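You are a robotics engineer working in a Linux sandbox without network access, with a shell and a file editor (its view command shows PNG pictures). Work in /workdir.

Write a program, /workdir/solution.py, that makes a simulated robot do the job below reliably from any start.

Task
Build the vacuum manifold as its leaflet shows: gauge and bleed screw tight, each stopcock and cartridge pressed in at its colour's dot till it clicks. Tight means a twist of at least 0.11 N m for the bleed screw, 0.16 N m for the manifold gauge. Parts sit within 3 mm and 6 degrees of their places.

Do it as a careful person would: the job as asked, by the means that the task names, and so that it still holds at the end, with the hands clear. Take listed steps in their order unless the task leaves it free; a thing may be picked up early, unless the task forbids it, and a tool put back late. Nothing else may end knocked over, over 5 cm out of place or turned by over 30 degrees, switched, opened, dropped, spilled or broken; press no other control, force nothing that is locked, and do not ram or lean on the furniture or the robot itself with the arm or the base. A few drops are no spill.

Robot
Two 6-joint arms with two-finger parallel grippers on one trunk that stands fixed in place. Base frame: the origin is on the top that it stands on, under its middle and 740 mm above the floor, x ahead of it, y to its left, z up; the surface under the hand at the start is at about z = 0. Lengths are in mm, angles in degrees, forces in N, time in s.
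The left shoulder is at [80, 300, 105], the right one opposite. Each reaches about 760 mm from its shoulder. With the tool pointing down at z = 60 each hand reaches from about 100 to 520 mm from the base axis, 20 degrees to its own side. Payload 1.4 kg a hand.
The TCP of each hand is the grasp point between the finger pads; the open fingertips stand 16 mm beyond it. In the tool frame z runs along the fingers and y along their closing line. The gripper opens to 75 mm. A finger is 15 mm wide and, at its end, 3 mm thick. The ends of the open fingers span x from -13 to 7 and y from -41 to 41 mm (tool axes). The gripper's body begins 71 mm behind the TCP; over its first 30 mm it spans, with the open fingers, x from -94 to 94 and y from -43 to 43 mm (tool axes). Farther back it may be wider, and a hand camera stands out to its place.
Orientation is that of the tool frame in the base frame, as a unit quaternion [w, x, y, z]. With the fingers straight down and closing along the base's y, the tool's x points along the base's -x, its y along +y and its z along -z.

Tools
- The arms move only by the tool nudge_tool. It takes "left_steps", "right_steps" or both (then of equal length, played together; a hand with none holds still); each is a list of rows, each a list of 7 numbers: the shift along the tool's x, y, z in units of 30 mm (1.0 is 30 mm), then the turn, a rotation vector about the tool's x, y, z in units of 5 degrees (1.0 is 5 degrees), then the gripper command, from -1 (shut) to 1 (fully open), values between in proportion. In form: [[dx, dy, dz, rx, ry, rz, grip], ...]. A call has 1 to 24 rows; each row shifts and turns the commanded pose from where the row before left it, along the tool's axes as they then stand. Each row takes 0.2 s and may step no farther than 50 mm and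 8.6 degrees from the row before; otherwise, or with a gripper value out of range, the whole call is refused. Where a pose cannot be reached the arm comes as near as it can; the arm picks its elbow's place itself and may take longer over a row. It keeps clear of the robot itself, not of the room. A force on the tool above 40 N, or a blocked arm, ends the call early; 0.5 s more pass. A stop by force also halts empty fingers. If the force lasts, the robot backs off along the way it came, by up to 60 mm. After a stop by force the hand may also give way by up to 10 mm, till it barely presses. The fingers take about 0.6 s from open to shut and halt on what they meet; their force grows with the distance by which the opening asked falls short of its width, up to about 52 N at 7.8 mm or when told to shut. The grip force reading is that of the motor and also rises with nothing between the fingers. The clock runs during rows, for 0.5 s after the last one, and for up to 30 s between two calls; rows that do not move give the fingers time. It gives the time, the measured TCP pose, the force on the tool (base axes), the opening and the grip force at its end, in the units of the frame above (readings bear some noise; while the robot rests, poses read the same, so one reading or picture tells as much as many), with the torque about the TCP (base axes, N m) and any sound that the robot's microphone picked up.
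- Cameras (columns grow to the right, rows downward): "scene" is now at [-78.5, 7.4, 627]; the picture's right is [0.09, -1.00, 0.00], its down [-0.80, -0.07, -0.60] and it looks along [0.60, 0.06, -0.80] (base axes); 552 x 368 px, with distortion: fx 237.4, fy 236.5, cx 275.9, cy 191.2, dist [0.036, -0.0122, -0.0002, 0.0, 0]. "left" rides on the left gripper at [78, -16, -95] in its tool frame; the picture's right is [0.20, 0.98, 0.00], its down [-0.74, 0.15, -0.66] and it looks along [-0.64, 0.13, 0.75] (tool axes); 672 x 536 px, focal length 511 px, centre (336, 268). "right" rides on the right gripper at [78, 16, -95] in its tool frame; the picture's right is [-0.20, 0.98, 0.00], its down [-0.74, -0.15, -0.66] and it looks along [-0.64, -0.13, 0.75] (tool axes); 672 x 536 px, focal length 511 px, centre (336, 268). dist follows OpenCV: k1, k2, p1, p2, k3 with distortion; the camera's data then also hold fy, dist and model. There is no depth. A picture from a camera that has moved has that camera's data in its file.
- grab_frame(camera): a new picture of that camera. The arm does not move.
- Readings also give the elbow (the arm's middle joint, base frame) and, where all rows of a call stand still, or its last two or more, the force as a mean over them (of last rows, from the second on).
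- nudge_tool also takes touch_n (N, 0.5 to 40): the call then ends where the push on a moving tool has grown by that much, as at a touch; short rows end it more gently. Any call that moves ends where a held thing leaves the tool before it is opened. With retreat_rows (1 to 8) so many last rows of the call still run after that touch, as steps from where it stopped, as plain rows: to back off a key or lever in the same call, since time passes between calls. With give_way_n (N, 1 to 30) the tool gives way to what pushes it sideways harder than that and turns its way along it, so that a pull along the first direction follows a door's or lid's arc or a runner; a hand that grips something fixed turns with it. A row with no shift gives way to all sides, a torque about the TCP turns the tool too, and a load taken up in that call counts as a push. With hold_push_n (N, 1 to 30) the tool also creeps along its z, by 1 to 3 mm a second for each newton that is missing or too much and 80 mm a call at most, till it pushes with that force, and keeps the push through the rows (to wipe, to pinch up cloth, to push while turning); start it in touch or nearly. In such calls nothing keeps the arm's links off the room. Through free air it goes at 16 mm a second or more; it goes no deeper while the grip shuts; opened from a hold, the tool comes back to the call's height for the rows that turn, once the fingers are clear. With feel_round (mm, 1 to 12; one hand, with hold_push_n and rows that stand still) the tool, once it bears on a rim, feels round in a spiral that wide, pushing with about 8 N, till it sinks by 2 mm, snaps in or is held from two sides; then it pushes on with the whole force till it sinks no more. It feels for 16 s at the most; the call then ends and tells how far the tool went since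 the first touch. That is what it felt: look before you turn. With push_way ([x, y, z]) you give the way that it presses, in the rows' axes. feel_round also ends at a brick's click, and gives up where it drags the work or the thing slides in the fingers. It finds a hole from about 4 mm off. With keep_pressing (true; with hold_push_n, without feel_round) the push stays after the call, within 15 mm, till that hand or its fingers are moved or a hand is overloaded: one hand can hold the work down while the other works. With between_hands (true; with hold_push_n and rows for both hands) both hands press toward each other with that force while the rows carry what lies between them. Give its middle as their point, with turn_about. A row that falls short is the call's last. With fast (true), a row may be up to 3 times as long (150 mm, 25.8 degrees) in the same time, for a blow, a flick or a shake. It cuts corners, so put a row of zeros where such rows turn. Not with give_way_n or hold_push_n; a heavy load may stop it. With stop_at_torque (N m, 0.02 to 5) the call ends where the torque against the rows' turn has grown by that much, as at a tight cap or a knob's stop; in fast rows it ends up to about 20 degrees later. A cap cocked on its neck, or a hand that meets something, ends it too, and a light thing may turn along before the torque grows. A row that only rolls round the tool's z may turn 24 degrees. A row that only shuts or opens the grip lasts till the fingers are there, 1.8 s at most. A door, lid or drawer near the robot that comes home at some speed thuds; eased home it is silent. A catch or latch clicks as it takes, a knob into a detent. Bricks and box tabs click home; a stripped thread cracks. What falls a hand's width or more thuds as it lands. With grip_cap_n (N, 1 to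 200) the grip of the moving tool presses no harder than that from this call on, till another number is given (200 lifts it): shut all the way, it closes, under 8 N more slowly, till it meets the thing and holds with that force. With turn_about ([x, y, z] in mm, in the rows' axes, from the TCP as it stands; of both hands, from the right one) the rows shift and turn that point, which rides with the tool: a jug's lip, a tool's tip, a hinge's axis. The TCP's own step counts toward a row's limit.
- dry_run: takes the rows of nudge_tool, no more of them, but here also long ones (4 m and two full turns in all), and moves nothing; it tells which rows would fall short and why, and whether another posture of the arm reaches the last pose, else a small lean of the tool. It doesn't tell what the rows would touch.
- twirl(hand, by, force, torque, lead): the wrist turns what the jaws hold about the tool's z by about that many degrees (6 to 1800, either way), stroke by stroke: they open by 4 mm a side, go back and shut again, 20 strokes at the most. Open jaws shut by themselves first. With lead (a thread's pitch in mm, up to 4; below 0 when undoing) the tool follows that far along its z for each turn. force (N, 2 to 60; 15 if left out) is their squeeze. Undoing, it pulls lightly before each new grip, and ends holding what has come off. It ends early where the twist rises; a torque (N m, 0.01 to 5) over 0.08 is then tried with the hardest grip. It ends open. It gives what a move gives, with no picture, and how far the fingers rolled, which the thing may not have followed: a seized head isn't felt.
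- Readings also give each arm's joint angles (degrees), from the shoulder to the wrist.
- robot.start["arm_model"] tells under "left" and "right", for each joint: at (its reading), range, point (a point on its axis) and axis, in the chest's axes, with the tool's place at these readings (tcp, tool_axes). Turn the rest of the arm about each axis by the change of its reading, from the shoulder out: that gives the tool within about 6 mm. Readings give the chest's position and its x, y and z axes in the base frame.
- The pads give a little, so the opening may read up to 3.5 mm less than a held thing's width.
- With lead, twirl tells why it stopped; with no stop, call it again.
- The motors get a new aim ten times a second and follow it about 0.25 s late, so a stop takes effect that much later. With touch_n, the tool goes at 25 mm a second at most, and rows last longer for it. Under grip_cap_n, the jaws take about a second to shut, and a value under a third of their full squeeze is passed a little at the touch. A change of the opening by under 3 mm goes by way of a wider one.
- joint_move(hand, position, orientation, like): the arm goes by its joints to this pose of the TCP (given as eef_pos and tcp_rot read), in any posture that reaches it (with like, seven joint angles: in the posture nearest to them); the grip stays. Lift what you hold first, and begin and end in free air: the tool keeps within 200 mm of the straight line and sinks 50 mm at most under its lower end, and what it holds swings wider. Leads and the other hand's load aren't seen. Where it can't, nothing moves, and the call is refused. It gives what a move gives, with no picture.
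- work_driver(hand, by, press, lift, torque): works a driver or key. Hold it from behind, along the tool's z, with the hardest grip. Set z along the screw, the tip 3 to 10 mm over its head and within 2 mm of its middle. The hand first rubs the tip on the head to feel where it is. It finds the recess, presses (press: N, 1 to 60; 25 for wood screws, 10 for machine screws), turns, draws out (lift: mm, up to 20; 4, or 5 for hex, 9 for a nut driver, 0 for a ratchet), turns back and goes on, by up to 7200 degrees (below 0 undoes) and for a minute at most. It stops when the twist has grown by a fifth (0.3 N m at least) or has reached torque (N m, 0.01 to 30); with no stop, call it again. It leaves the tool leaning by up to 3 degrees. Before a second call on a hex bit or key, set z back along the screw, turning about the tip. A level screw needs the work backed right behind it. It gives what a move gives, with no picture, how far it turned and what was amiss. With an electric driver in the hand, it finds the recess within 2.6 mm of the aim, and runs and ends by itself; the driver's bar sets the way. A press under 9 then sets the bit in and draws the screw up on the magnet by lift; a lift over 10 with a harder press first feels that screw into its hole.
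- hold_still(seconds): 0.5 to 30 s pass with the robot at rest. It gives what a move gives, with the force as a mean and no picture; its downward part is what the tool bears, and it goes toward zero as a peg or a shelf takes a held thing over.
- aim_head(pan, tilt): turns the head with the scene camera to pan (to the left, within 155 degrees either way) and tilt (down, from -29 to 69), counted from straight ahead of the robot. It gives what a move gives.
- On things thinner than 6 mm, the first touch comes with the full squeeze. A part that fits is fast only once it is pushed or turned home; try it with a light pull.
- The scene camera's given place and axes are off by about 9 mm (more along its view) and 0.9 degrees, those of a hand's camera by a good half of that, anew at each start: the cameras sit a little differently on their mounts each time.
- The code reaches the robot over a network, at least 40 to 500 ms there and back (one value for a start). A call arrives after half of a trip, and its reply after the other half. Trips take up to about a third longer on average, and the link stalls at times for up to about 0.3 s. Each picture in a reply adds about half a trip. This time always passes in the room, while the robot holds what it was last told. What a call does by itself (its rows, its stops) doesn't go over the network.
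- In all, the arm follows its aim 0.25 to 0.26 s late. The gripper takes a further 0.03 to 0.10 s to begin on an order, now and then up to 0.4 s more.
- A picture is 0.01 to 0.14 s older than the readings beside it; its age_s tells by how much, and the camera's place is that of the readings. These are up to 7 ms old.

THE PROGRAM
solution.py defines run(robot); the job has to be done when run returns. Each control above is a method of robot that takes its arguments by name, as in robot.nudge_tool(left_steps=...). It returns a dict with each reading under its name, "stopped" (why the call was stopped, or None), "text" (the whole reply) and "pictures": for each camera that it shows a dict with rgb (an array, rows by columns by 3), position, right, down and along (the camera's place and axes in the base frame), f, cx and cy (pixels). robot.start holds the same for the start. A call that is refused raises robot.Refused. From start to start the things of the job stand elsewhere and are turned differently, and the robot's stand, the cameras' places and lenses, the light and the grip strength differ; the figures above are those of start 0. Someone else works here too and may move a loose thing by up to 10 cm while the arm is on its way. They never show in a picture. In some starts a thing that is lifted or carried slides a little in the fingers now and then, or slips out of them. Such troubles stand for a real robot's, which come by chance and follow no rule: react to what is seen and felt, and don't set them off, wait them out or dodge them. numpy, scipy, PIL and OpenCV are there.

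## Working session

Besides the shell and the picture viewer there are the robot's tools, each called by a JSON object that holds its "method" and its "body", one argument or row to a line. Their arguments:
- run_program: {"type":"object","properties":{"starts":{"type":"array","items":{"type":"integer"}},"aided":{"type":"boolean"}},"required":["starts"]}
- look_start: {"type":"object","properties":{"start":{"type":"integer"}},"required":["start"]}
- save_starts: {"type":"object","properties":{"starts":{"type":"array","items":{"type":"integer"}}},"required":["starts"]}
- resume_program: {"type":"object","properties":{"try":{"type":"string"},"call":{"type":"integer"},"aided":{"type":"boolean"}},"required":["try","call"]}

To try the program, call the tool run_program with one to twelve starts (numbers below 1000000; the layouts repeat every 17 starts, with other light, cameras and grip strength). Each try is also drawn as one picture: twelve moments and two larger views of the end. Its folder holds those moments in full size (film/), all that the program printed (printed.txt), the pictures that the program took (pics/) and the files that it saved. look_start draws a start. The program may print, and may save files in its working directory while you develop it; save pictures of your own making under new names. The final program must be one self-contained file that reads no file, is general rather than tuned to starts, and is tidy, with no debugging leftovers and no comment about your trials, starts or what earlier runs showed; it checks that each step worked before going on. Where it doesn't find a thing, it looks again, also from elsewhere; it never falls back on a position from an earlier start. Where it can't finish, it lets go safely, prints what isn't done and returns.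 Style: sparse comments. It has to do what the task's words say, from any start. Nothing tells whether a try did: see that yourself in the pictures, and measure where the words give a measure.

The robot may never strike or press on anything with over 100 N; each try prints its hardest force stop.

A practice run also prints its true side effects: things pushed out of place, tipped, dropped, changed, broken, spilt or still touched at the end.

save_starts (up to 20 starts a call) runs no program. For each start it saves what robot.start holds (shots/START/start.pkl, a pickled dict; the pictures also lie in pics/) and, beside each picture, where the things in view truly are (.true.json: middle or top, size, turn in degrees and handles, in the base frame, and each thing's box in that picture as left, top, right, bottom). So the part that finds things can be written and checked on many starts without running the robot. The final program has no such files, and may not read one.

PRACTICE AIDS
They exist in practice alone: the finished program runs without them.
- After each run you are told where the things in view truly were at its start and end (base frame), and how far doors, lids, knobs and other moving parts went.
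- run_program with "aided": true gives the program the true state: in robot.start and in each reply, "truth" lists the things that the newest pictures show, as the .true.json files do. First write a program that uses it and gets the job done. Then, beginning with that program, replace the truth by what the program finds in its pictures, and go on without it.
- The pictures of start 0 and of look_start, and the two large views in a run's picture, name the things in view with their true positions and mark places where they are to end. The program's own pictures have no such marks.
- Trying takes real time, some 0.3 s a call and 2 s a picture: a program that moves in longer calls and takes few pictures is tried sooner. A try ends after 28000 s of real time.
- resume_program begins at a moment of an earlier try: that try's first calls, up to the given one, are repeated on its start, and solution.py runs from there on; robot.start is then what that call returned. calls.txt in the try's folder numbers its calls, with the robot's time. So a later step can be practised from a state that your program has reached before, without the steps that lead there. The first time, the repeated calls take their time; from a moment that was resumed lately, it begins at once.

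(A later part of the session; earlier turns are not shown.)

{"method": "resume_program", "body": {
  "try": "007_start0",
  "call": 256,
  "aided": true
}}

```text
start 0: the program ran to its end; ended at 1262 s after 343 calls; force stops 0; side effects: none; picture: runs/009_start0/film.png
truly, at the start (base frame, mm): manifold base middle [305.0, -50.0, 9.0], turned -85.0 degrees; vial insert middle [210.0, -82.0, 9.0], turned -96.0 degrees; amber vial middle [286.0, 241.0, 32.0], turned -87.0 degrees; amber vial middle [289.0, 189.0, 32.0], turned -87.0 degrees; amber vial middle [334.0, 244.0, 32.0], turned -87.0 degrees; amber vial middle [336.0, 192.0, 32.0], turned -87.0 degrees; manifold chamber middle [515.0, 83.0, 37.0], turned -86.0 degrees; manifold lid middle [428.0, 7.0, 9.0], turned -89.0 degrees; bleed screw middle [222.0, 238.0, 26.0], turned -87.0 degrees; manifold gauge middle [225.0, 186.0, 33.0], turned -87.0 degrees; red stopcock middle [375.0, -288.0, 31.0], turned -114.0 degrees; yellow stopcock middle [295.0, -251.0, 31.0], turned -114.0 degrees; green stopcock middle [415.0, -306.0, 31.0], turned -114.0 degrees; blue stopcock middle [335.0, -270.0, 31.0], turned -114.0 degrees; red cartridge middle [319.0, -315.0, 40.0], turned -114.0 degrees; yellow cartridge middle [399.0, -351.0, 40.0], turned -114.0 degrees
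truly, at the end (base frame, mm): manifold base middle [305.0, -50.0, 9.0], turned -85.0 degrees; vial insert middle [301.0, -5.0, 20.0], turned -85.0 degrees; amber vial middle [302.0, -24.0, 39.0], turned -176.0 degrees; amber vial middle [297.0, 48.0, 39.0], turned -160.0 degrees; amber vial middle [299.0, 12.0, 39.0], turned -160.0 degrees; manifold chamber middle [305.0, -50.0, 48.0], turned -86.0 degrees; manifold lid middle [305.0, -50.0, 87.0], turned -86.0 degrees; bleed screw middle [309.0, -99.0, 99.0], turned -70.0 degrees; manifold gauge middle [312.0, -148.0, 107.0], turned -146.0 degrees; red stopcock middle [296.0, 44.0, 98.0], turned -15.0 degrees; yellow stopcock middle [295.0, -251.0, 31.0], turned -114.0 degrees; green stopcock middle [415.0, -306.0, 31.0], turned -114.0 degrees; blue stopcock middle [335.0, -270.0, 31.0], turned -114.0 degrees; red cartridge middle [297.0, 48.0, 148.0], turned -55.0 degrees; yellow cartridge middle [399.0, -351.0, 40.0], turned -114.0 degrees; green cartridge middle [279.0, -297.0, 40.0], turned -114.0 degrees
10 at 121.7 lag6 0.90 [0.0, 0.0, 0.04] 40.8 []
  twist 0.15 at 121.6 lag6 1.11 [-0.04, -0.02, 0.05] 40.8 []
  twist 0.20 at 121.5 lag6 1.53 [-0.06, 0.01, 0.09] 40.8 []
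  twist 0.25 at 121.5 lag6 1.46 [-0.04, -0.03, 0.15] 40.8 []
  twist 0.30 at 121.2 lag6 2.04 [-0.1, 0.02, 0.2] 40.8 []
  twist 0.35 at 121.1 lag6 2.28 [-0.1, 0.04, 0.19] 40.8 []
  twist 0.40 at 120.9 lag6 2.38 [-0.2, 0.05, 0.17] 40.8 []
  twist 0.45 at 120.6 lag6 2.32 [-0.24, 0.02, 0.2] 40.8 []
  twist 0.50 at 119.9 lag6 2.53 [-0.24, 0.04, 0.2] 40.8 []
  twist 0.55 at 119.2 lag6 2.34 [-0.27, 0.08, 0.15] 40.8 []
  twist 0.60 at 118.0 lag6 2.53 [-0.15, 0.07, 0.25] 40.8 []
  twist 0.65 at 116.7 lag6 2.44 [-0.13, 0.06, 0.23] 40.8 []
  twist 0.70 at 115.0 lag6 2.59 [-0.03, 0.05, 0.28] 40.8 []
  twist 0.75 at 113.1 lag6 2.72 [-0.19, 0.08, 0.28] 40.8 []
  twist 0.80 at 111.1 lag6 2.68 [0.07, 0.04, 0.3] 40.8 []
  twist 0.85 at 108.8 lag6 2.99 [-0.15, 0.16, 0.32] 40.8 []
  twist 0.90 at 106.6 lag6 3.28 [-0.16, 0.04, 0.29] 40.8 []
  twist 0.95 at 104.3 lag6 4.31 [-0.01, 0.05, 0.6] 40.8 []
  twist 1.00 at 102.8 lag6 5.93 [-0.06, 0.03, 0.77] 40.8 []
  end [97.  -0.1  8.4] -85.21214481548373
== over screw call 565 1480s
  sweep right 0 128.99321290968345 -6.006787090316536
   [575 nudge_tool] stopped in row 3 (right hand): the torque grew by the amount asked; the commanded pose is now the measured one
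  stroke 0 (21.1, 11.8) [48.9 -0.6  6.7] left 131.5 lag [0. 0. 0. 0. 0. 0.] [0.05, -0.07, -0.13] [ 0.9  0.5  0.9 -0.2 -0.1  0. ]
  twist 0.10 at 129.4 lag6 0.94 [-0.1, 0.03, 0.02] 20.3 []
  twist 0.15 at 129.3 lag6 1.04 [-0.08, 0.09, 0.03] 20.3 []
  twist 0.20 at 129.1 lag6 1.50 [-0.08, 0.0, 0.05] 20.3 []
  twist 0.25 at 129.0 lag6 1.56 [-0.13, 0.1, 0.09] 20.3 []
  twist 0.30 at 128.8 lag6 1.92 [-0.12, 0.04, 0.14] 20.3 []
  twist 0.35 at 128.5 lag6 2.34 [-0.19, 0.07, 0.18] 20.3 []
  twist 0.40 at 128.4 lag6 1.86 [-0.17, 0.11, 0.12] 20.3 []
  twist 0.45 at 127.6 lag6 2.31 [-0.24, 0.06, 0.21] 20.3 []
  twist 0.50 at 126.9 lag6 2.23 [-0.18, 0.04, 0.14] 20.3 []
  twist 0.55 at 125.8 lag6 2.35 [-0.23, 0.09, 0.19] 20.3 []
  twist 0.60 at 124.6 lag6 2.64 [-0.2, 0.07, 0.2] 20.3 []
  twist 0.65 at 123.5 lag6 2.42 [-0.18, 0.06, 0.22] 20.3 []
  twist 0.70 at 121.8 lag6 2.48 [-0.21, 0.06, 0.21] 20.3 []
  twist 0.75 at 119.9 lag6 2.74 [-0.15, 0.03, 0.19] 20.3 []
  twist 0.80 at 117.9 lag6 2.77 [0.03, 0.0, 0.32] 20.3 []
  twist 0.80 at 115.6 lag6 4.80 [-0.07, 0.04, 0.62] 20.3 []
  end [49.  -0.4  7.4] -85.20263912360689
```

```bash
cd /workdir; grep -v -e 'before grip' runs/009*/printed.txt | cut -c1-200 | head -110
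```

```text
== tighten screw call 256 0s
  sweep right 0 128.84278257843914 -21.157217421560873
  stroke 0 (21.2, 11.9) [49.  -0.1 13.1] left 1.0 lag [ -2.1 -11.4   5.3  -5.2  -3.1   9.5] [0.09, 0.01, 0.0] [-1.   0.6 -1.1 -0.2  0.3  0. ]
   pic 269 base 0.51 n26 s26 BAD
  stroke 1 (20.8, 10.3) [49.1 -0.2 12.9] left 0.5 lag [-2.4 -5.1 -0.3 -0.7  0.9  4.3] [-0.08, 0.05, 0.08] [-1.4  0.4 -0.5 -0.1 -0.2  0. ]
   pic 274 base 0.43 n22 s34 BAD
  stroke 2 (21.2, 14.7) [49.4 -0.1 12.8] left 0.5 lag [ -2.3 -11.2  10.   -9.1   0.7   7.7] [-0.03, 0.01, 0.05] [-1.   0.9 -0.1 -0.3  0.2  0. ]
  stroke 3 (21.3, 10.9) [48.5 -0.4 11.2] left 0.5 lag [-1.7 -5.3  6.5 -6.9 -4.2  8. ] [-0.05, 0.01, 0.03] [-0.1 -0.9  2.8 -0.2 -0.5  0. ]
   pic 287 base 0.47 n24 s14 BAD
  stroke 4 (21.3, 10.1) [48.5 -0.3 10.9] left 0.2 lag [ 0.  -8.8  5.4 -3.9 -7.7  6.6] [-0.05, -0.02, 0.06] [ 1.3 -1.1 -0.  -0.3 -0.3  0. ]
  stroke 5 (20.8, 10.0) [48.5 -0.3 10.5] left 0.6 lag [-0.7 -7.7  8.4 -7.2 -6.2  8.3] [-0.02, -0.03, 0.09] [ 1.2 -1.1  1.7 -0.4 -0.3  0. ]
   pic 300 base 0.43 n22 s10 BAD
  stroke 6 (21.1, 10.7) [48.5 -0.2 10.3] left 0.5 lag [ 1.  -9.3  8.3 -7.8 -6.2  9.6] [-0.07, -0.04, 0.05] [ 0.7 -1.1  0.7 -0.2 -0.   0. ]
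   pic 307 base 0.43 n22 s7 BAD
  stroke 7 (20.9, 10.1) [48.  -0.5  9.2] left 0.6 lag [-1.5 -6.4  4.6 -3.7 -7.4  8.2] [-0.08, 0.07, 0.05] [ 0.1 -1.   1.2 -0.4 -0.5  0. ]
   pic 313 base 0.49 n25 s3 BAD
  stroke 8 (21.1, 9.9) [48.1 -0.4  9. ] left 0.4 lag [ 0.9 -7.3  3.3 -3.  -7.   8.3] [-0.11, -0.01, 0.02] [ 0.8 -1.5  0.1 -0.2 -0.3  0. ]
   pic 320 base 0.33 n17 s29 BAD
  stroke 9 (21.1, 10.1) [48.6 -0.2  9.1] left 0.4 lag [ 1.  -6.   2.4 -0.9 -6.9  8.8] [-0.12, 0.03, 0.04] [ 0.6 -1.2 -0.7 -0.1 -0.5  0. ]
   pic 326 base 0.53 n27 s37 BAD
  stroke 10 (21.1, 10.4) [48.7 -0.4  8.8] left 0.3 lag [ 0.7 -8.9  6.6 -5.7 -7.8  8.1] [-0.04, -0.03, 0.04] [-0.2 -0.6 -0.5 -0.2 -0.2  0. ]
   pic 332 base 0.51 n26 s12 BAD
  stroke 11 (21.0, 10.4) [48.7 -0.5  8.4] left 0.5 lag [  0.5  -7.5   5.4  -2.  -10.2   8.2] [-0.04, 0.04, 0.02] [ 1.  -0.5 -0.4 -0.1 -0.6  0. ]
   pic 339 base 0.43 n22 s8 BAD
  stroke 12 (21.2, 10.3) [48.1 -1.   6.9] left 0.5 lag [ 0.3 -5.2  5.3 -3.3 -6.9  9.1] [-0.06, 0.04, 0.05] [ 0.9 -1.5  2.5 -0.1 -0.7  0. ]
   pic 346 base 0.51 n26 s23 BAD
  stroke 13 (21.0, 10.4) [48.6 -0.6  7.4] left 0.3 lag [ -1.2  -5.    2.1   0.4 -10.7   7.3] [-0.09, 0.02, 0.04] [ 0.5 -0.7 -0.4 -0.1 -0.8  0. ]
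   pic 352 base 0.52 n27 s42 BAD
   [356 nudge_tool] stopped in row 9 (right hand): the torque grew by the amount asked; the commanded pose is now the measured one
  stroke 14 (21.0, 11.0) [48.8 -0.4  7.3] left 91.8 lag [0. 0. 0. 0. 0. 0.] [0.03, 0.01, -0.1] [ 0.8  0.8 -0.5  0.2 -0.3  0. ]
  twist 0.10 at 129.3 lag6 0.81 [0.0, 0.04, 0.06] 20.5 []
  twist 0.15 at 129.3 lag6 1.06 [-0.06, 0.01, 0.06] 20.5 []
  twist 0.20 at 129.2 lag6 1.47 [-0.03, 0.02, 0.08] 20.5 []
  twist 0.25 at 129.2 lag6 1.46 [-0.08, 0.04, 0.09] 20.5 []
  twist 0.25 at 128.9 lag6 1.77 [-0.12, 0.04, 0.11] 20.5 []
  end [49.1 -0.3  7.5] -85.1257041220083
== gauge call 370 592s
plan gauge left cost 23 (-60, 30, 90, 0)
  grip 40.9 51.5
  in hand [-0.   0.1  1.1 -0.6 -0.5 -0.1] seen change [-0.7  0.3  0.3 -0.6 -0.7 -0. ] 40.9
  hover [-1.8 -0.4  5.9  0.   0.5  0. ] F [0.3, -0.3, -0.7] 40.9 
  down [ 0.6 -0.5 -1.3  0.1  0.3 -0.3] F [1.8, -1.7, 0.8] 40.9 
  home [ 0.   0.4 -1.4  0.1  0.   0.1] F [1.6, -0.9, -0.5] 40.9 
  pressed 4 [-0.4 -0.7 -2.7 -0.   0.3 -0.1] F [-0.4, -0.1, 1.8] 40.9 
  left at [ 0.5 -0.  -1.1  0.7 -0.6  0. ]
== tighten gauge call 400 676s
  sweep right 0 120.95067001043759 -29.049329989562413
  stroke 0 (41.6, 15.1) [98.  -0.2 12.2] left 0.6 lag [-3.6 -7.4  5.3 -3.4 -8.8  5.6] [0.06, 0.11, 0.07] [-0.6  0.1 -0.2 -0.3 -0.3  0. ]
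  stroke 1 (41.0, 9.1) [97.7 -0.3 11.1] left 0.4 lag [-0.7 -9.6  7.  -3.2 -8.   9. ] [-0.07, 0.07, 0.05] [ 0.9 -0.  -0.6 -0.2 -0.3  0. ]
  stroke 2 (41.4, 12.5) [97.6 -0.2 11.2] left 0.3 lag [-1.7 -6.7  4.8 -2.7 -8.3  6.9] [-0.06, 0.06, 0.04] [-0.1  0.1  0.1 -0.2 -0.3  0. ]
  stroke 3 (41.1, 9.8) [97.6 -0.2 10.7] left 0.5 lag [-0.4 -8.5  6.2 -5.1 -6.9 10. ] [-0.13, 0.02, 0.07] [ 0.3 -0.3 -0.1 -0.2 -0.1  0. ]
  stroke 4 (41.1, 10.3) [97.6 -0.2  9.8] left 0.5 lag [ -2.1 -11.3   6.9  -5.   -8.    9.2] [-0.05, 0.06, 0.05] [ 0.2 -0.2 -1.7 -0.4  0.1  0. ]
  stroke 5 (41.2, 10.9) [97.6 -0.3  9.3] left 0.7 lag [ -2.6 -10.9   9.7  -4.9 -10.6  10.9] [-0.09, 0.04, 0.03] [ 1.   0.4  0.2 -0.3 -0.3  0. ]
  stroke 6 (41.1, 9.3) [97.6 -0.2  8.9] left 0.9 lag [ -2.1 -10.3   8.6  -5.4  -9.7  11.3] [-0.09, 0.03, 0.04] [ 1.1  0.2 -0.2 -0.3 -0.2  0. ]
   [455 nudge_tool] stopped in row 5 (right hand): the torque grew by the amount asked; the commanded pose is now the measured one
  stroke 7 (40.9, 10.9) [97.6 -0.1  8.1] left 134.1 lag [0. 0. 0. 0. 0. 0.] [0.03, -0.04, -0.1] [ 0.3  2.2  1.3 -0.3  0.2  0. ]
  twist 0.10 at 121.9 lag6 0.74 [-0.03, 0.08, -0.02] 40.3 []
  twist 0.15 at 121.7 lag6 1.17 [-0.04, 0.07, 0.0] 40.3 []
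  twist 0.20 at 121.6 lag6 1.20 [-0.02, 0.1, 0.06] 40.3 []
  twist 0.25 at 121.2 lag6 1.64 [-0.05, 0.05, 0.14] 40.3 []
  twist 0.30 at 121.0 lag6 2.17 [-0.06, 0.07, 0.14] 40.3 []
  end [97.2 -0.8  8.9] -85.17403953078741
== red stopcock call 469 992s
plan red stopcock right cost 19 (0, 20, 150, 0)
  grip 12.4 52.3
   pic 479 red stopcock 0.19 n9 s3 BAD
  in hand [ 0.7 -0.4 -2.2 -0.1 -0.2  0.2] seen change [-0. -0.  0. -0. -0. -0.] 12.4
   pic 482 red stopcock 0.35 n13 s3 BAD
   pic 484 red stopcock 0.43 n16 s2 BAD
  hover [ 0.1  0.2 23.6 -0.2 -0.1  0.1] F [0.0, 0.1, 0.2] 12.4 
  down [ 0.2 -0.3 15.2 -0.2 -0.1 -0. ] F [0.8, 0.6, 1.2] 12.4 
  home [-0.7  0.5  0.1 -0.   0.1 -0.1] F [1.2, 1.0, 2.8] 12.4 
  pressed 4 [ 0.1  0.  -1.4  0.  -0.   0. ] F [-0.4, -0.4, 3.1] 12.4 
   [490 nudge_tool] heard: snap
  pressed 8 [ 0.5  0.  -1.7 -0.  -0.1 -0. ] F [0.9, 1.2, 8.9] 12.4 
  pressed 12 [ 1.1 -0.1 -2.5 -0.1 -0.3  0. ] F [0.7, 0.3, 10.2] 12.4 
  pressed 16 [ 1.1 -0.6 -2.9 -0.1 -0.5  0.1] F [0.2, 0.7, 14.5] 12.4 
  pressed 20 [ 2.4 -1.1 -3.9 -0.2 -0.6  0.1] F [-0.1, 1.3, 20.3] 12.4 
  pressed 24 [ 4.  -1.5 -5.6 -0.4 -1.1 -0.1] F [-0.7, -0.2, 24.0] 12.4 
  left at [ 0.2 -0.3  0.2  0.1  0.6  0. ]
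== red cartridge call 498 1134s
plan red cartridge right cost 16 (30, 20, 105, 0)
  grip 17.9 51.9
   pic 510 red cartridge 0.51 n37 s2 BAD
  in hand [ 0.1 -0.2  0.5 -0.1 -0.   0.1] seen change [-0. -0.  0.  0. -0.  0.] 17.9
   pic 515 red cartridge 0.55 n40 s0 BAD
  hover [-0.1  0.1 15.   0.1 -0.6 -0.2] F [0.9, 1.7, 1.2] 17.9 
  down [ 0.1 -0.2  9.8  0.1  0.   0.1] F [0.5, 2.0, 2.1] 17.9 
  stir 1.5 [-0.2 -0.4  8.4 -0.1 -0.   0.1] F [-0.5, 0.2, 3.1] 17.9 
  home [0.2 0.7 7.7 0.6 0.7 0.1] F [0.8, 0.5, 3.9] 17.9 
  pressed 4 [0.1 0.4 7.7 0.2 0.1 0.1] F [-1.0, -0.7, 1.6] 17.9 
  pressed 8 [ 0.4 -0.   5.8  0.  -0.2  0.1] F [0.5, 0.0, 5.7] 17.9 
   [522 nudge_tool] heard: snap
  pressed 12 [ 1.3 -0.7  1.1 -0.3 -0.6  0.1] F [-0.6, -0.4, 8.5] 17.9 
  pressed 16 [ 1.8 -1.2 -0.3 -0.1 -0.4  0.2] F [-1.8, -2.1, 14.9] 17.9 
  pressed 20 [ 2.4 -1.3 -1.  -0.1 -0.5  0.1] F [0.6, -0.7, 18.7] 17.9 
  pressed 24 [ 4.2 -2.  -3.8 -0.6 -1.1  0.1] F [0.1, -0.9, 19.6] 17.9 
  left at [ 0.   0.4  2.8  0.  -0.3 -0. ]
== over gauge call 529 1326s
  sweep right 0 121.30410560326726 -28.69589439673274
   [537 nudge_tool] stopped in row 3 (right hand): the torque grew by the amount asked; the commanded pose is now the measured one
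  stroke 0 (41.2, 10.6) [97.6 -0.5  7.3] left 147.7 lag [0. 0. 0. 0. 0. 0.] [0.03, 0.05, -0.16] [ 0.9  0.5 -0.4 -0.3 -0.1  0. ]
  twist 0.10 at 121.7 lag6 0.90 [0.0, 0.0, 0.04] 40.8 []
  twist 0.15 at 121.6 lag6 1.11 [-0.04, -0.02, 0.05] 40.8 []
  twist 0.20 at 121.5 lag6 1.53 [-0.06, 0.01, 0.09] 40.8 []
  twist 0.25 at 121.5 lag6 1.46 [-0.04, -0.03, 0.15] 40.8 []
  twist 0.30 at 121.2 lag6 2.04 [-0.1, 0.02, 0.2] 40.8 []
  twist 0.35 at 121.1 lag6 2.28 [-0.1, 0.04, 0.19] 40.8 []
  twist 0.40 at 120.9 lag6 2.38 [-0.2, 0.05, 0.17] 40.8 []
  twist 0.45 at 120.6 lag6 2.32 [-0.24, 0.02, 0.2] 40.8 []
```

```bash
cd /workdir; ls; wc -l src/*.py dev/*.py; cat src/a_geo.py src/b_arm.py src/c_shapes.py
```

```text
dev
old
pics
runs
shots
solution.py
src
start0
v
    90 src/a_geo.py
    63 src/b_arm.py
   132 src/c_shapes.py
   146 src/d_parts.py
   222 src/e_vision.py
   135 src/f_world.py
   249 src/g_hand.py
   329 src/j_job.py
    14 dev/an1.py
    61 dev/ba.py
    72 dev/base0.py
    11 dev/build.py
     4 dev/d.py
    10 dev/data.py
     6 dev/ed.py
    45 dev/gshapes.py
    87 dev/harness.py
    59 dev/kin0.py
    24 dev/lib.py
    15 dev/mont.py
    27 dev/t1.py
    25 dev/t2.py
    26 dev/t3.py
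    37 dev/t4.py
    23 dev/t5.py
    48 dev/t6.py
     3 dev/t7.py
    29 dev/t8.py
    11 dev/u1.py
     5 dev/u2.py
    45 dev/u3.py
    11 dev/u4.py
     9 dev/u5.py
    10 dev/u6.py
    31 dev/u7.py
    14 dev/u8.py
     5 dev/u9.py
    61 dev/x0.py
    38 dev/x1.py
    63 dev/x2.py
     8 dev/xa.py
  2303 total
import itertools
from collections import namedtuple
from functools import lru_cache

import cv2
import numpy as np
from scipy.linalg import block_diag
from scipy.spatial import ConvexHull
from scipy.spatial.transform import Rotation

X, Y, Z = np.eye(3)
DEG = np.pi / 180


# ---------------------------------------------------------------- geometry

def unit(v):
    v = np.asarray(v, float)
    return v / np.maximum(np.linalg.norm(v, axis=-1, keepdims=True), 1e-12)


def norm(v):
    return float(np.linalg.norm(v))


def rot(v):
    """Rotation matrix of a rotation vector in degrees."""
    return cv2.Rodrigues(np.asarray(v, float) * DEG)[0]


def rotvec(R):
    return Rotation.from_matrix(R).as_rotvec(degrees=True)


def skew(v):
    return np.array([[0, -v[2], v[1]], [v[2], 0, -v[0]], [-v[1], v[0], 0.]])


def wrap(angle, period=360.):
    return (angle + period / 2) % period - period / 2


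class Pose:
    def __init__(self, p=(0, 0, 0), R=None):
        self.p = np.array(p, float)
        self.R = np.eye(3) if R is None else np.array(R, float)

    def __matmul__(self, other):
        if isinstance(other, Pose):
            return Pose(self.R @ other.p + self.p, self.R @ other.R)
        return np.asarray(other, float) @ self.R.T + self.p

    def inv(self):
        return Pose(-self.R.T @ self.p, self.R.T)

    def moved(self, d):
        """Shifted by d[:3] and turned by d[3:] about its own origin, in the outer axes."""
        return Pose(self.p + d[:3], rot(d[3:]) @ self.R if len(d) > 3 else self.R)

    def minus(self, other):
        return np.r_[self.p - other.p, rotvec(self.R @ other.R.T)]

    @property
    def yaw(self):
        return np.arctan2(self.R[1, 0], self.R[0, 0]) / DEG

    @property
    def tilt(self):
        return np.arccos(np.clip(self.R[2, 2], -1, 1)) / DEG


def flat(x, y, z=0., yaw=0.):
    return Pose([x, y, z], rot([0, 0, yaw]))


def shift_twist(r):
    """Maps a small motion about one point to the same motion about a point r from it."""
    A = np.eye(6)
    A[:3, 3:] = -skew(r) * DEG
    return A


def turn_twist(R):
    return np.kron(np.eye(2), R)


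def hand_axes(yaw, pitch=0.):
    """Fingers down, leaning by pitch towards the heading yaw; the camera is behind."""
    return rot([0, 0, yaw]) @ rot([0, -pitch, 0]) @ np.diag([-1., 1, -1])


# ---------------------------------------------------------------- kinematics

JOINTS = [0, 1, 3, 4, 5, 6]


class Chain:
    """An arm's joints, from the model that the robot gives."""

    def __init__(self, start, side):
        model = start['arm_model'][side]
        chest = np.array(start['chest position'])
        self.at = np.array(model['at'])[JOINTS]
        self.range = np.array(model['range'])[JOINTS]
        self.points = np.array(model['point'])[JOINTS] + chest
        self.axes = unit(np.array(model['axis'])[JOINTS])
        self.tool = Pose(model['tcp'] + chest, Rotation.from_matrix(np.array(model['tool_axes']).T).as_matrix())

    def links(self, q):
        frames, pose = [], Pose()
        for point, axis, angle in zip(self.points, self.axes, q - self.at):
            R = rot(axis * angle)
            pose = pose @ Pose(point - R @ point, R)
            frames.append(pose)
        return frames

    def forward(self, q):
        return self.links(q)[-1] @ self.tool

    def jacobian(self, q):
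        """The tool's pose and its motion (mm, degrees) for each degree of each joint."""
        frames = self.links(q)
        tool = frames[-1] @ self.tool
        points = np.array([f @ p for f, p in zip(frames, self.points)])
        axes = np.array([f.R @ a for f, a in zip(frames, self.axes)])
        return tool, np.vstack([np.cross(axes, tool.p - points).T * DEG, axes.T])

    def weight_torques(self, q):
        """Rough torques (N m) that the arm's own weight puts on its joints."""
        frames = self.links(q)
        p = np.array([f @ point for f, point in zip(frames, self.points)])
        axes = np.array([f.R @ a for f, a in zip(frames, self.axes)])
        centres = np.vstack([p[0], (p[1:4] + p[2:5]) / 2, p[5], frames[-1] @ (self.tool @ [-40, 0, -95])])
        beyond = np.triu(np.ones((6, 6))) * [0, 1.47, .98, .47, .4, .7]
        lever = beyond @ centres - beyond.sum(1)[:, None] * p
        return .00981 * (lever[:, 0] * axes[:, 1] - lever[:, 1] * axes[:, 0])

    def inverse(self, goal, q, margin=0., forward=None):
        """Joint angles for a pose, and what is left of the way (mm)."""
        scale = np.array([1, 1, 1, 3.5, 3.5, 3.5])
        for _ in range(40):
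            pose, J = self.jacobian(q)
            miss = goal.minus(forward(q) if forward else pose) * scale
            if norm(miss) < .02:
                break
            J = J * scale[:, None]
            step = np.linalg.solve(J.T @ J + .003 * np.eye(6), J.T @ miss)
            step *= min(1, 25 / np.abs(step).max())
            new = np.clip(q + step, self.range[:, 0] + margin, self.range[:, 1] - margin)
            if np.abs(new - q).max() < 1e-3:
                break
            q = new
        return q, norm(miss)


# ---------------------------------------------------------------- shapes

def outline(x, y, lx, ly, r, step):
    """Points and outward normals round a rounded rectangle or a circle."""
    pts, out = [], []
    for k in range(4):
        n, t = rot([0, 0, 90 * k]).T[:2]
        a, b = (lx / 2, ly / 2) if k % 2 == 0 else (ly / 2, lx / 2)
        count = int(round(2 * (b - r) / step))
        for s in (np.arange(count) + .5) / max(count, 1):
            pts.append(n * a + t * (b - r) * (2 * s - 1))
            out.append(n)
        count = max(int(round(1.57 * r / step)), 4 if a == b == r else 2) if r else 0
        for s in (np.arange(count) + .5) / max(count, 1) * np.pi / 2:
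            out.append(n * np.cos(s) + t * np.sin(s))
            pts.append(n * (a - r) + t * (b - r) + out[-1] * r)
    return np.array(pts) + [x, y, 0], np.array(out)


class Solid:
    """A convex body between planes, cut to a radius round the z axis if one is given.

    Without a colour it hides nothing; a pane (given by its normal) hides only at a glancing angle.
    """

    def __init__(self, normals, offsets, colour, radius=None, pane=None):
        self.normals, self.offsets = np.array(normals, float), np.array(offsets, float)
        self.colour, self.radius, self.pane = colour, radius, pane

    def distance(self, pts):
        d = pts @ self.normals.T - self.offsets
        if self.radius:
            d = np.column_stack([d, np.hypot(pts[:, 0], pts[:, 1]) - self.radius])
        return np.minimum(d.max(1), 0) + np.linalg.norm(np.maximum(d, 0), axis=1)

    def hit(self, origin, rays):
        slope = rays @ self.normals.T
        slope[np.abs(slope) < 1e-9] = 1e-9
        t = (self.offsets - self.normals @ origin) / slope
        enter = np.where(slope < 0, t, -np.inf).max(1)
        leave = np.where(slope > 0, t, np.inf).min(1)
        if self.pane is not None:
            leave[(np.abs(rays @ self.pane) > .33) | (leave - enter < 12)] = -np.inf
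        if self.radius:
            a = np.maximum((rays[:, :2] ** 2).sum(1), 1e-12)
            b = rays[:, :2] @ origin[:2]
            square = b * b - a * (origin[:2] @ origin[:2] - self.radius ** 2)
            root = np.sqrt(np.maximum(square, 0))
            enter = np.maximum(enter, (-b - root) / a)
            leave = np.where(square > 0, np.minimum(leave, (-b + root) / a), -np.inf)
        return np.where((enter < leave) & (enter > 0), enter, np.inf)


class Shape:
    """The edges of a thing with the colours on their two sides, its solids and points on its skin.

    An edge point has the normals a and b of the faces that meet there. A rim shows as an outline or
    a crease, a mark is painted on the face a, and a limb is the moving outline of a round side.
    """
    RIM, MARK, LIMB, WIRE = range(4)

    def __init__(self):
        self.edges = {}
        self.solids = []
        self.skin = np.zeros((0, 3))

    def add(self, kind, pts, a, b, inner, outer=None, weight=1., owner=-1, radius=0., crease=0., thick=40.):
        n = len(pts)
        new = dict(kind=kind, weight=weight, owner=owner, radius=radius, crease=crease, thick=thick)
        new = {k: np.full(n, v) for k, v in new.items()}
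        for k, v in dict(p=pts, a=a, b=b, inner=inner, outer=(-1, -1, -1) if outer is None else outer).items():
            new[k] = np.broadcast_to(np.asarray(v, float), (n, 3))
        for k, v in new.items():
            self.edges[k] = np.concatenate([self.edges[k], v]) if k in self.edges else v

    def solid(self, solid, skin=()):
        self.solids.append(solid)
        self.skin = np.vstack([self.skin, *skin])
        return len(self.solids) - 1

    def gap(self, pts):
        return np.min([solid.distance(pts) for solid in self.solids], axis=0)

    def box(self, x, y, lx, ly, z0, z1, colour, step=12., pane=None):
        offsets = [x + lx / 2, y + ly / 2, z1, lx / 2 - x, ly / 2 - y, -z0]
        ring = outline(x, y, lx, ly, 1, step)[0]
        solid = Solid(np.vstack([np.eye(3), -np.eye(3)]), offsets, colour, pane=pane)
        return self.solid(solid, [ring + Z * z0, ring + Z * z1])

    def hull(self, corners, colour):
        hull = ConvexHull(corners)
        planes = np.unique(hull.equations.round(4), axis=0)
        pairs = {tuple(sorted(pair)) for s in hull.simplices for pair in (s[:2], s[1:], s[::2])}
        skin = [np.linspace(corners[i], corners[j], 2 + int(norm(corners[i] - corners[j]) / 14)) for i, j in pairs]
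        return self.solid(Solid(planes[:, :3], -planes[:, 3], colour), [np.unique(np.vstack(skin).round(2), axis=0)])

    def slab(self, lx, ly, r, z0, z1, colour, top=1., foot=.5, crease=.5, step=4.):
        own = self.box(0, 0, lx, ly, z0, z1, colour)
        pts, out = outline(0, 0, lx, ly, r, step)
        self.add(self.RIM, pts + Z * z1, Z, out, colour, weight=top, owner=own, crease=crease)
        self.add(self.RIM, pts + Z * z0, -Z, out, colour, weight=foot, owner=own)

    def drum(self, r, z0, z1, colour, top=1., foot=1., limb=1., step=2., thick=None):
        ring = outline(0, 0, 2 * r, 2 * r, r, 10)[0][::2]
        own = self.solid(Solid([Z, -Z], [z1, -z0], colour, r), [ring + Z * z0, ring + Z * z1])
        common = dict(owner=own, thick=thick or 2 * r)
        pts, out = outline(0, 0, 2 * r, 2 * r, r, step)
        self.add(self.RIM, pts + Z * z1, Z, out, colour, weight=top, **common)
        self.add(self.RIM, pts + Z * z0, -Z, out, colour, weight=foot, **common)
        count = max(1, int((z1 - z0) / step))
        axis = Z * (z0 + (z1 - z0) * (np.arange(count)[:, None] + .5) / count)
        for side in (1, -1):
            self.add(self.LIMB, axis, Z * side, Z, colour, weight=limb, radius=r, **common)

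    def mark(self, x, y, lx, ly, r, z, inner, outer, weight=1., step=2.5):
        pts, out = outline(x, y, lx, ly, r, step)
        self.add(self.MARK, pts + Z * z, Z, out, inner, outer, weight, thick=min(lx, ly))

    def disc(self, x, y, r, z, inner, outer, weight=1.):
        self.mark(x, y, 2 * r, 2 * r, r, z, inner, outer, weight)

    def band(self, r, z, below, above, weight=1.):
        pts, out = outline(0, 0, 2 * r, 2 * r, r, 2.)
        self.add(self.MARK, pts + Z * z, out, Z, below, above, weight)

    def wire(self, start, end, outward, inner, outer, count, weight=1.):
        along = unit(end - start)
        b = unit(outward - along * (along @ outward))
        pts = start + (end - start) * np.linspace(.12, .88, count)[:, None]
        self.add(self.WIRE, pts, np.cross(along, b), b, inner, outer, weight)
```

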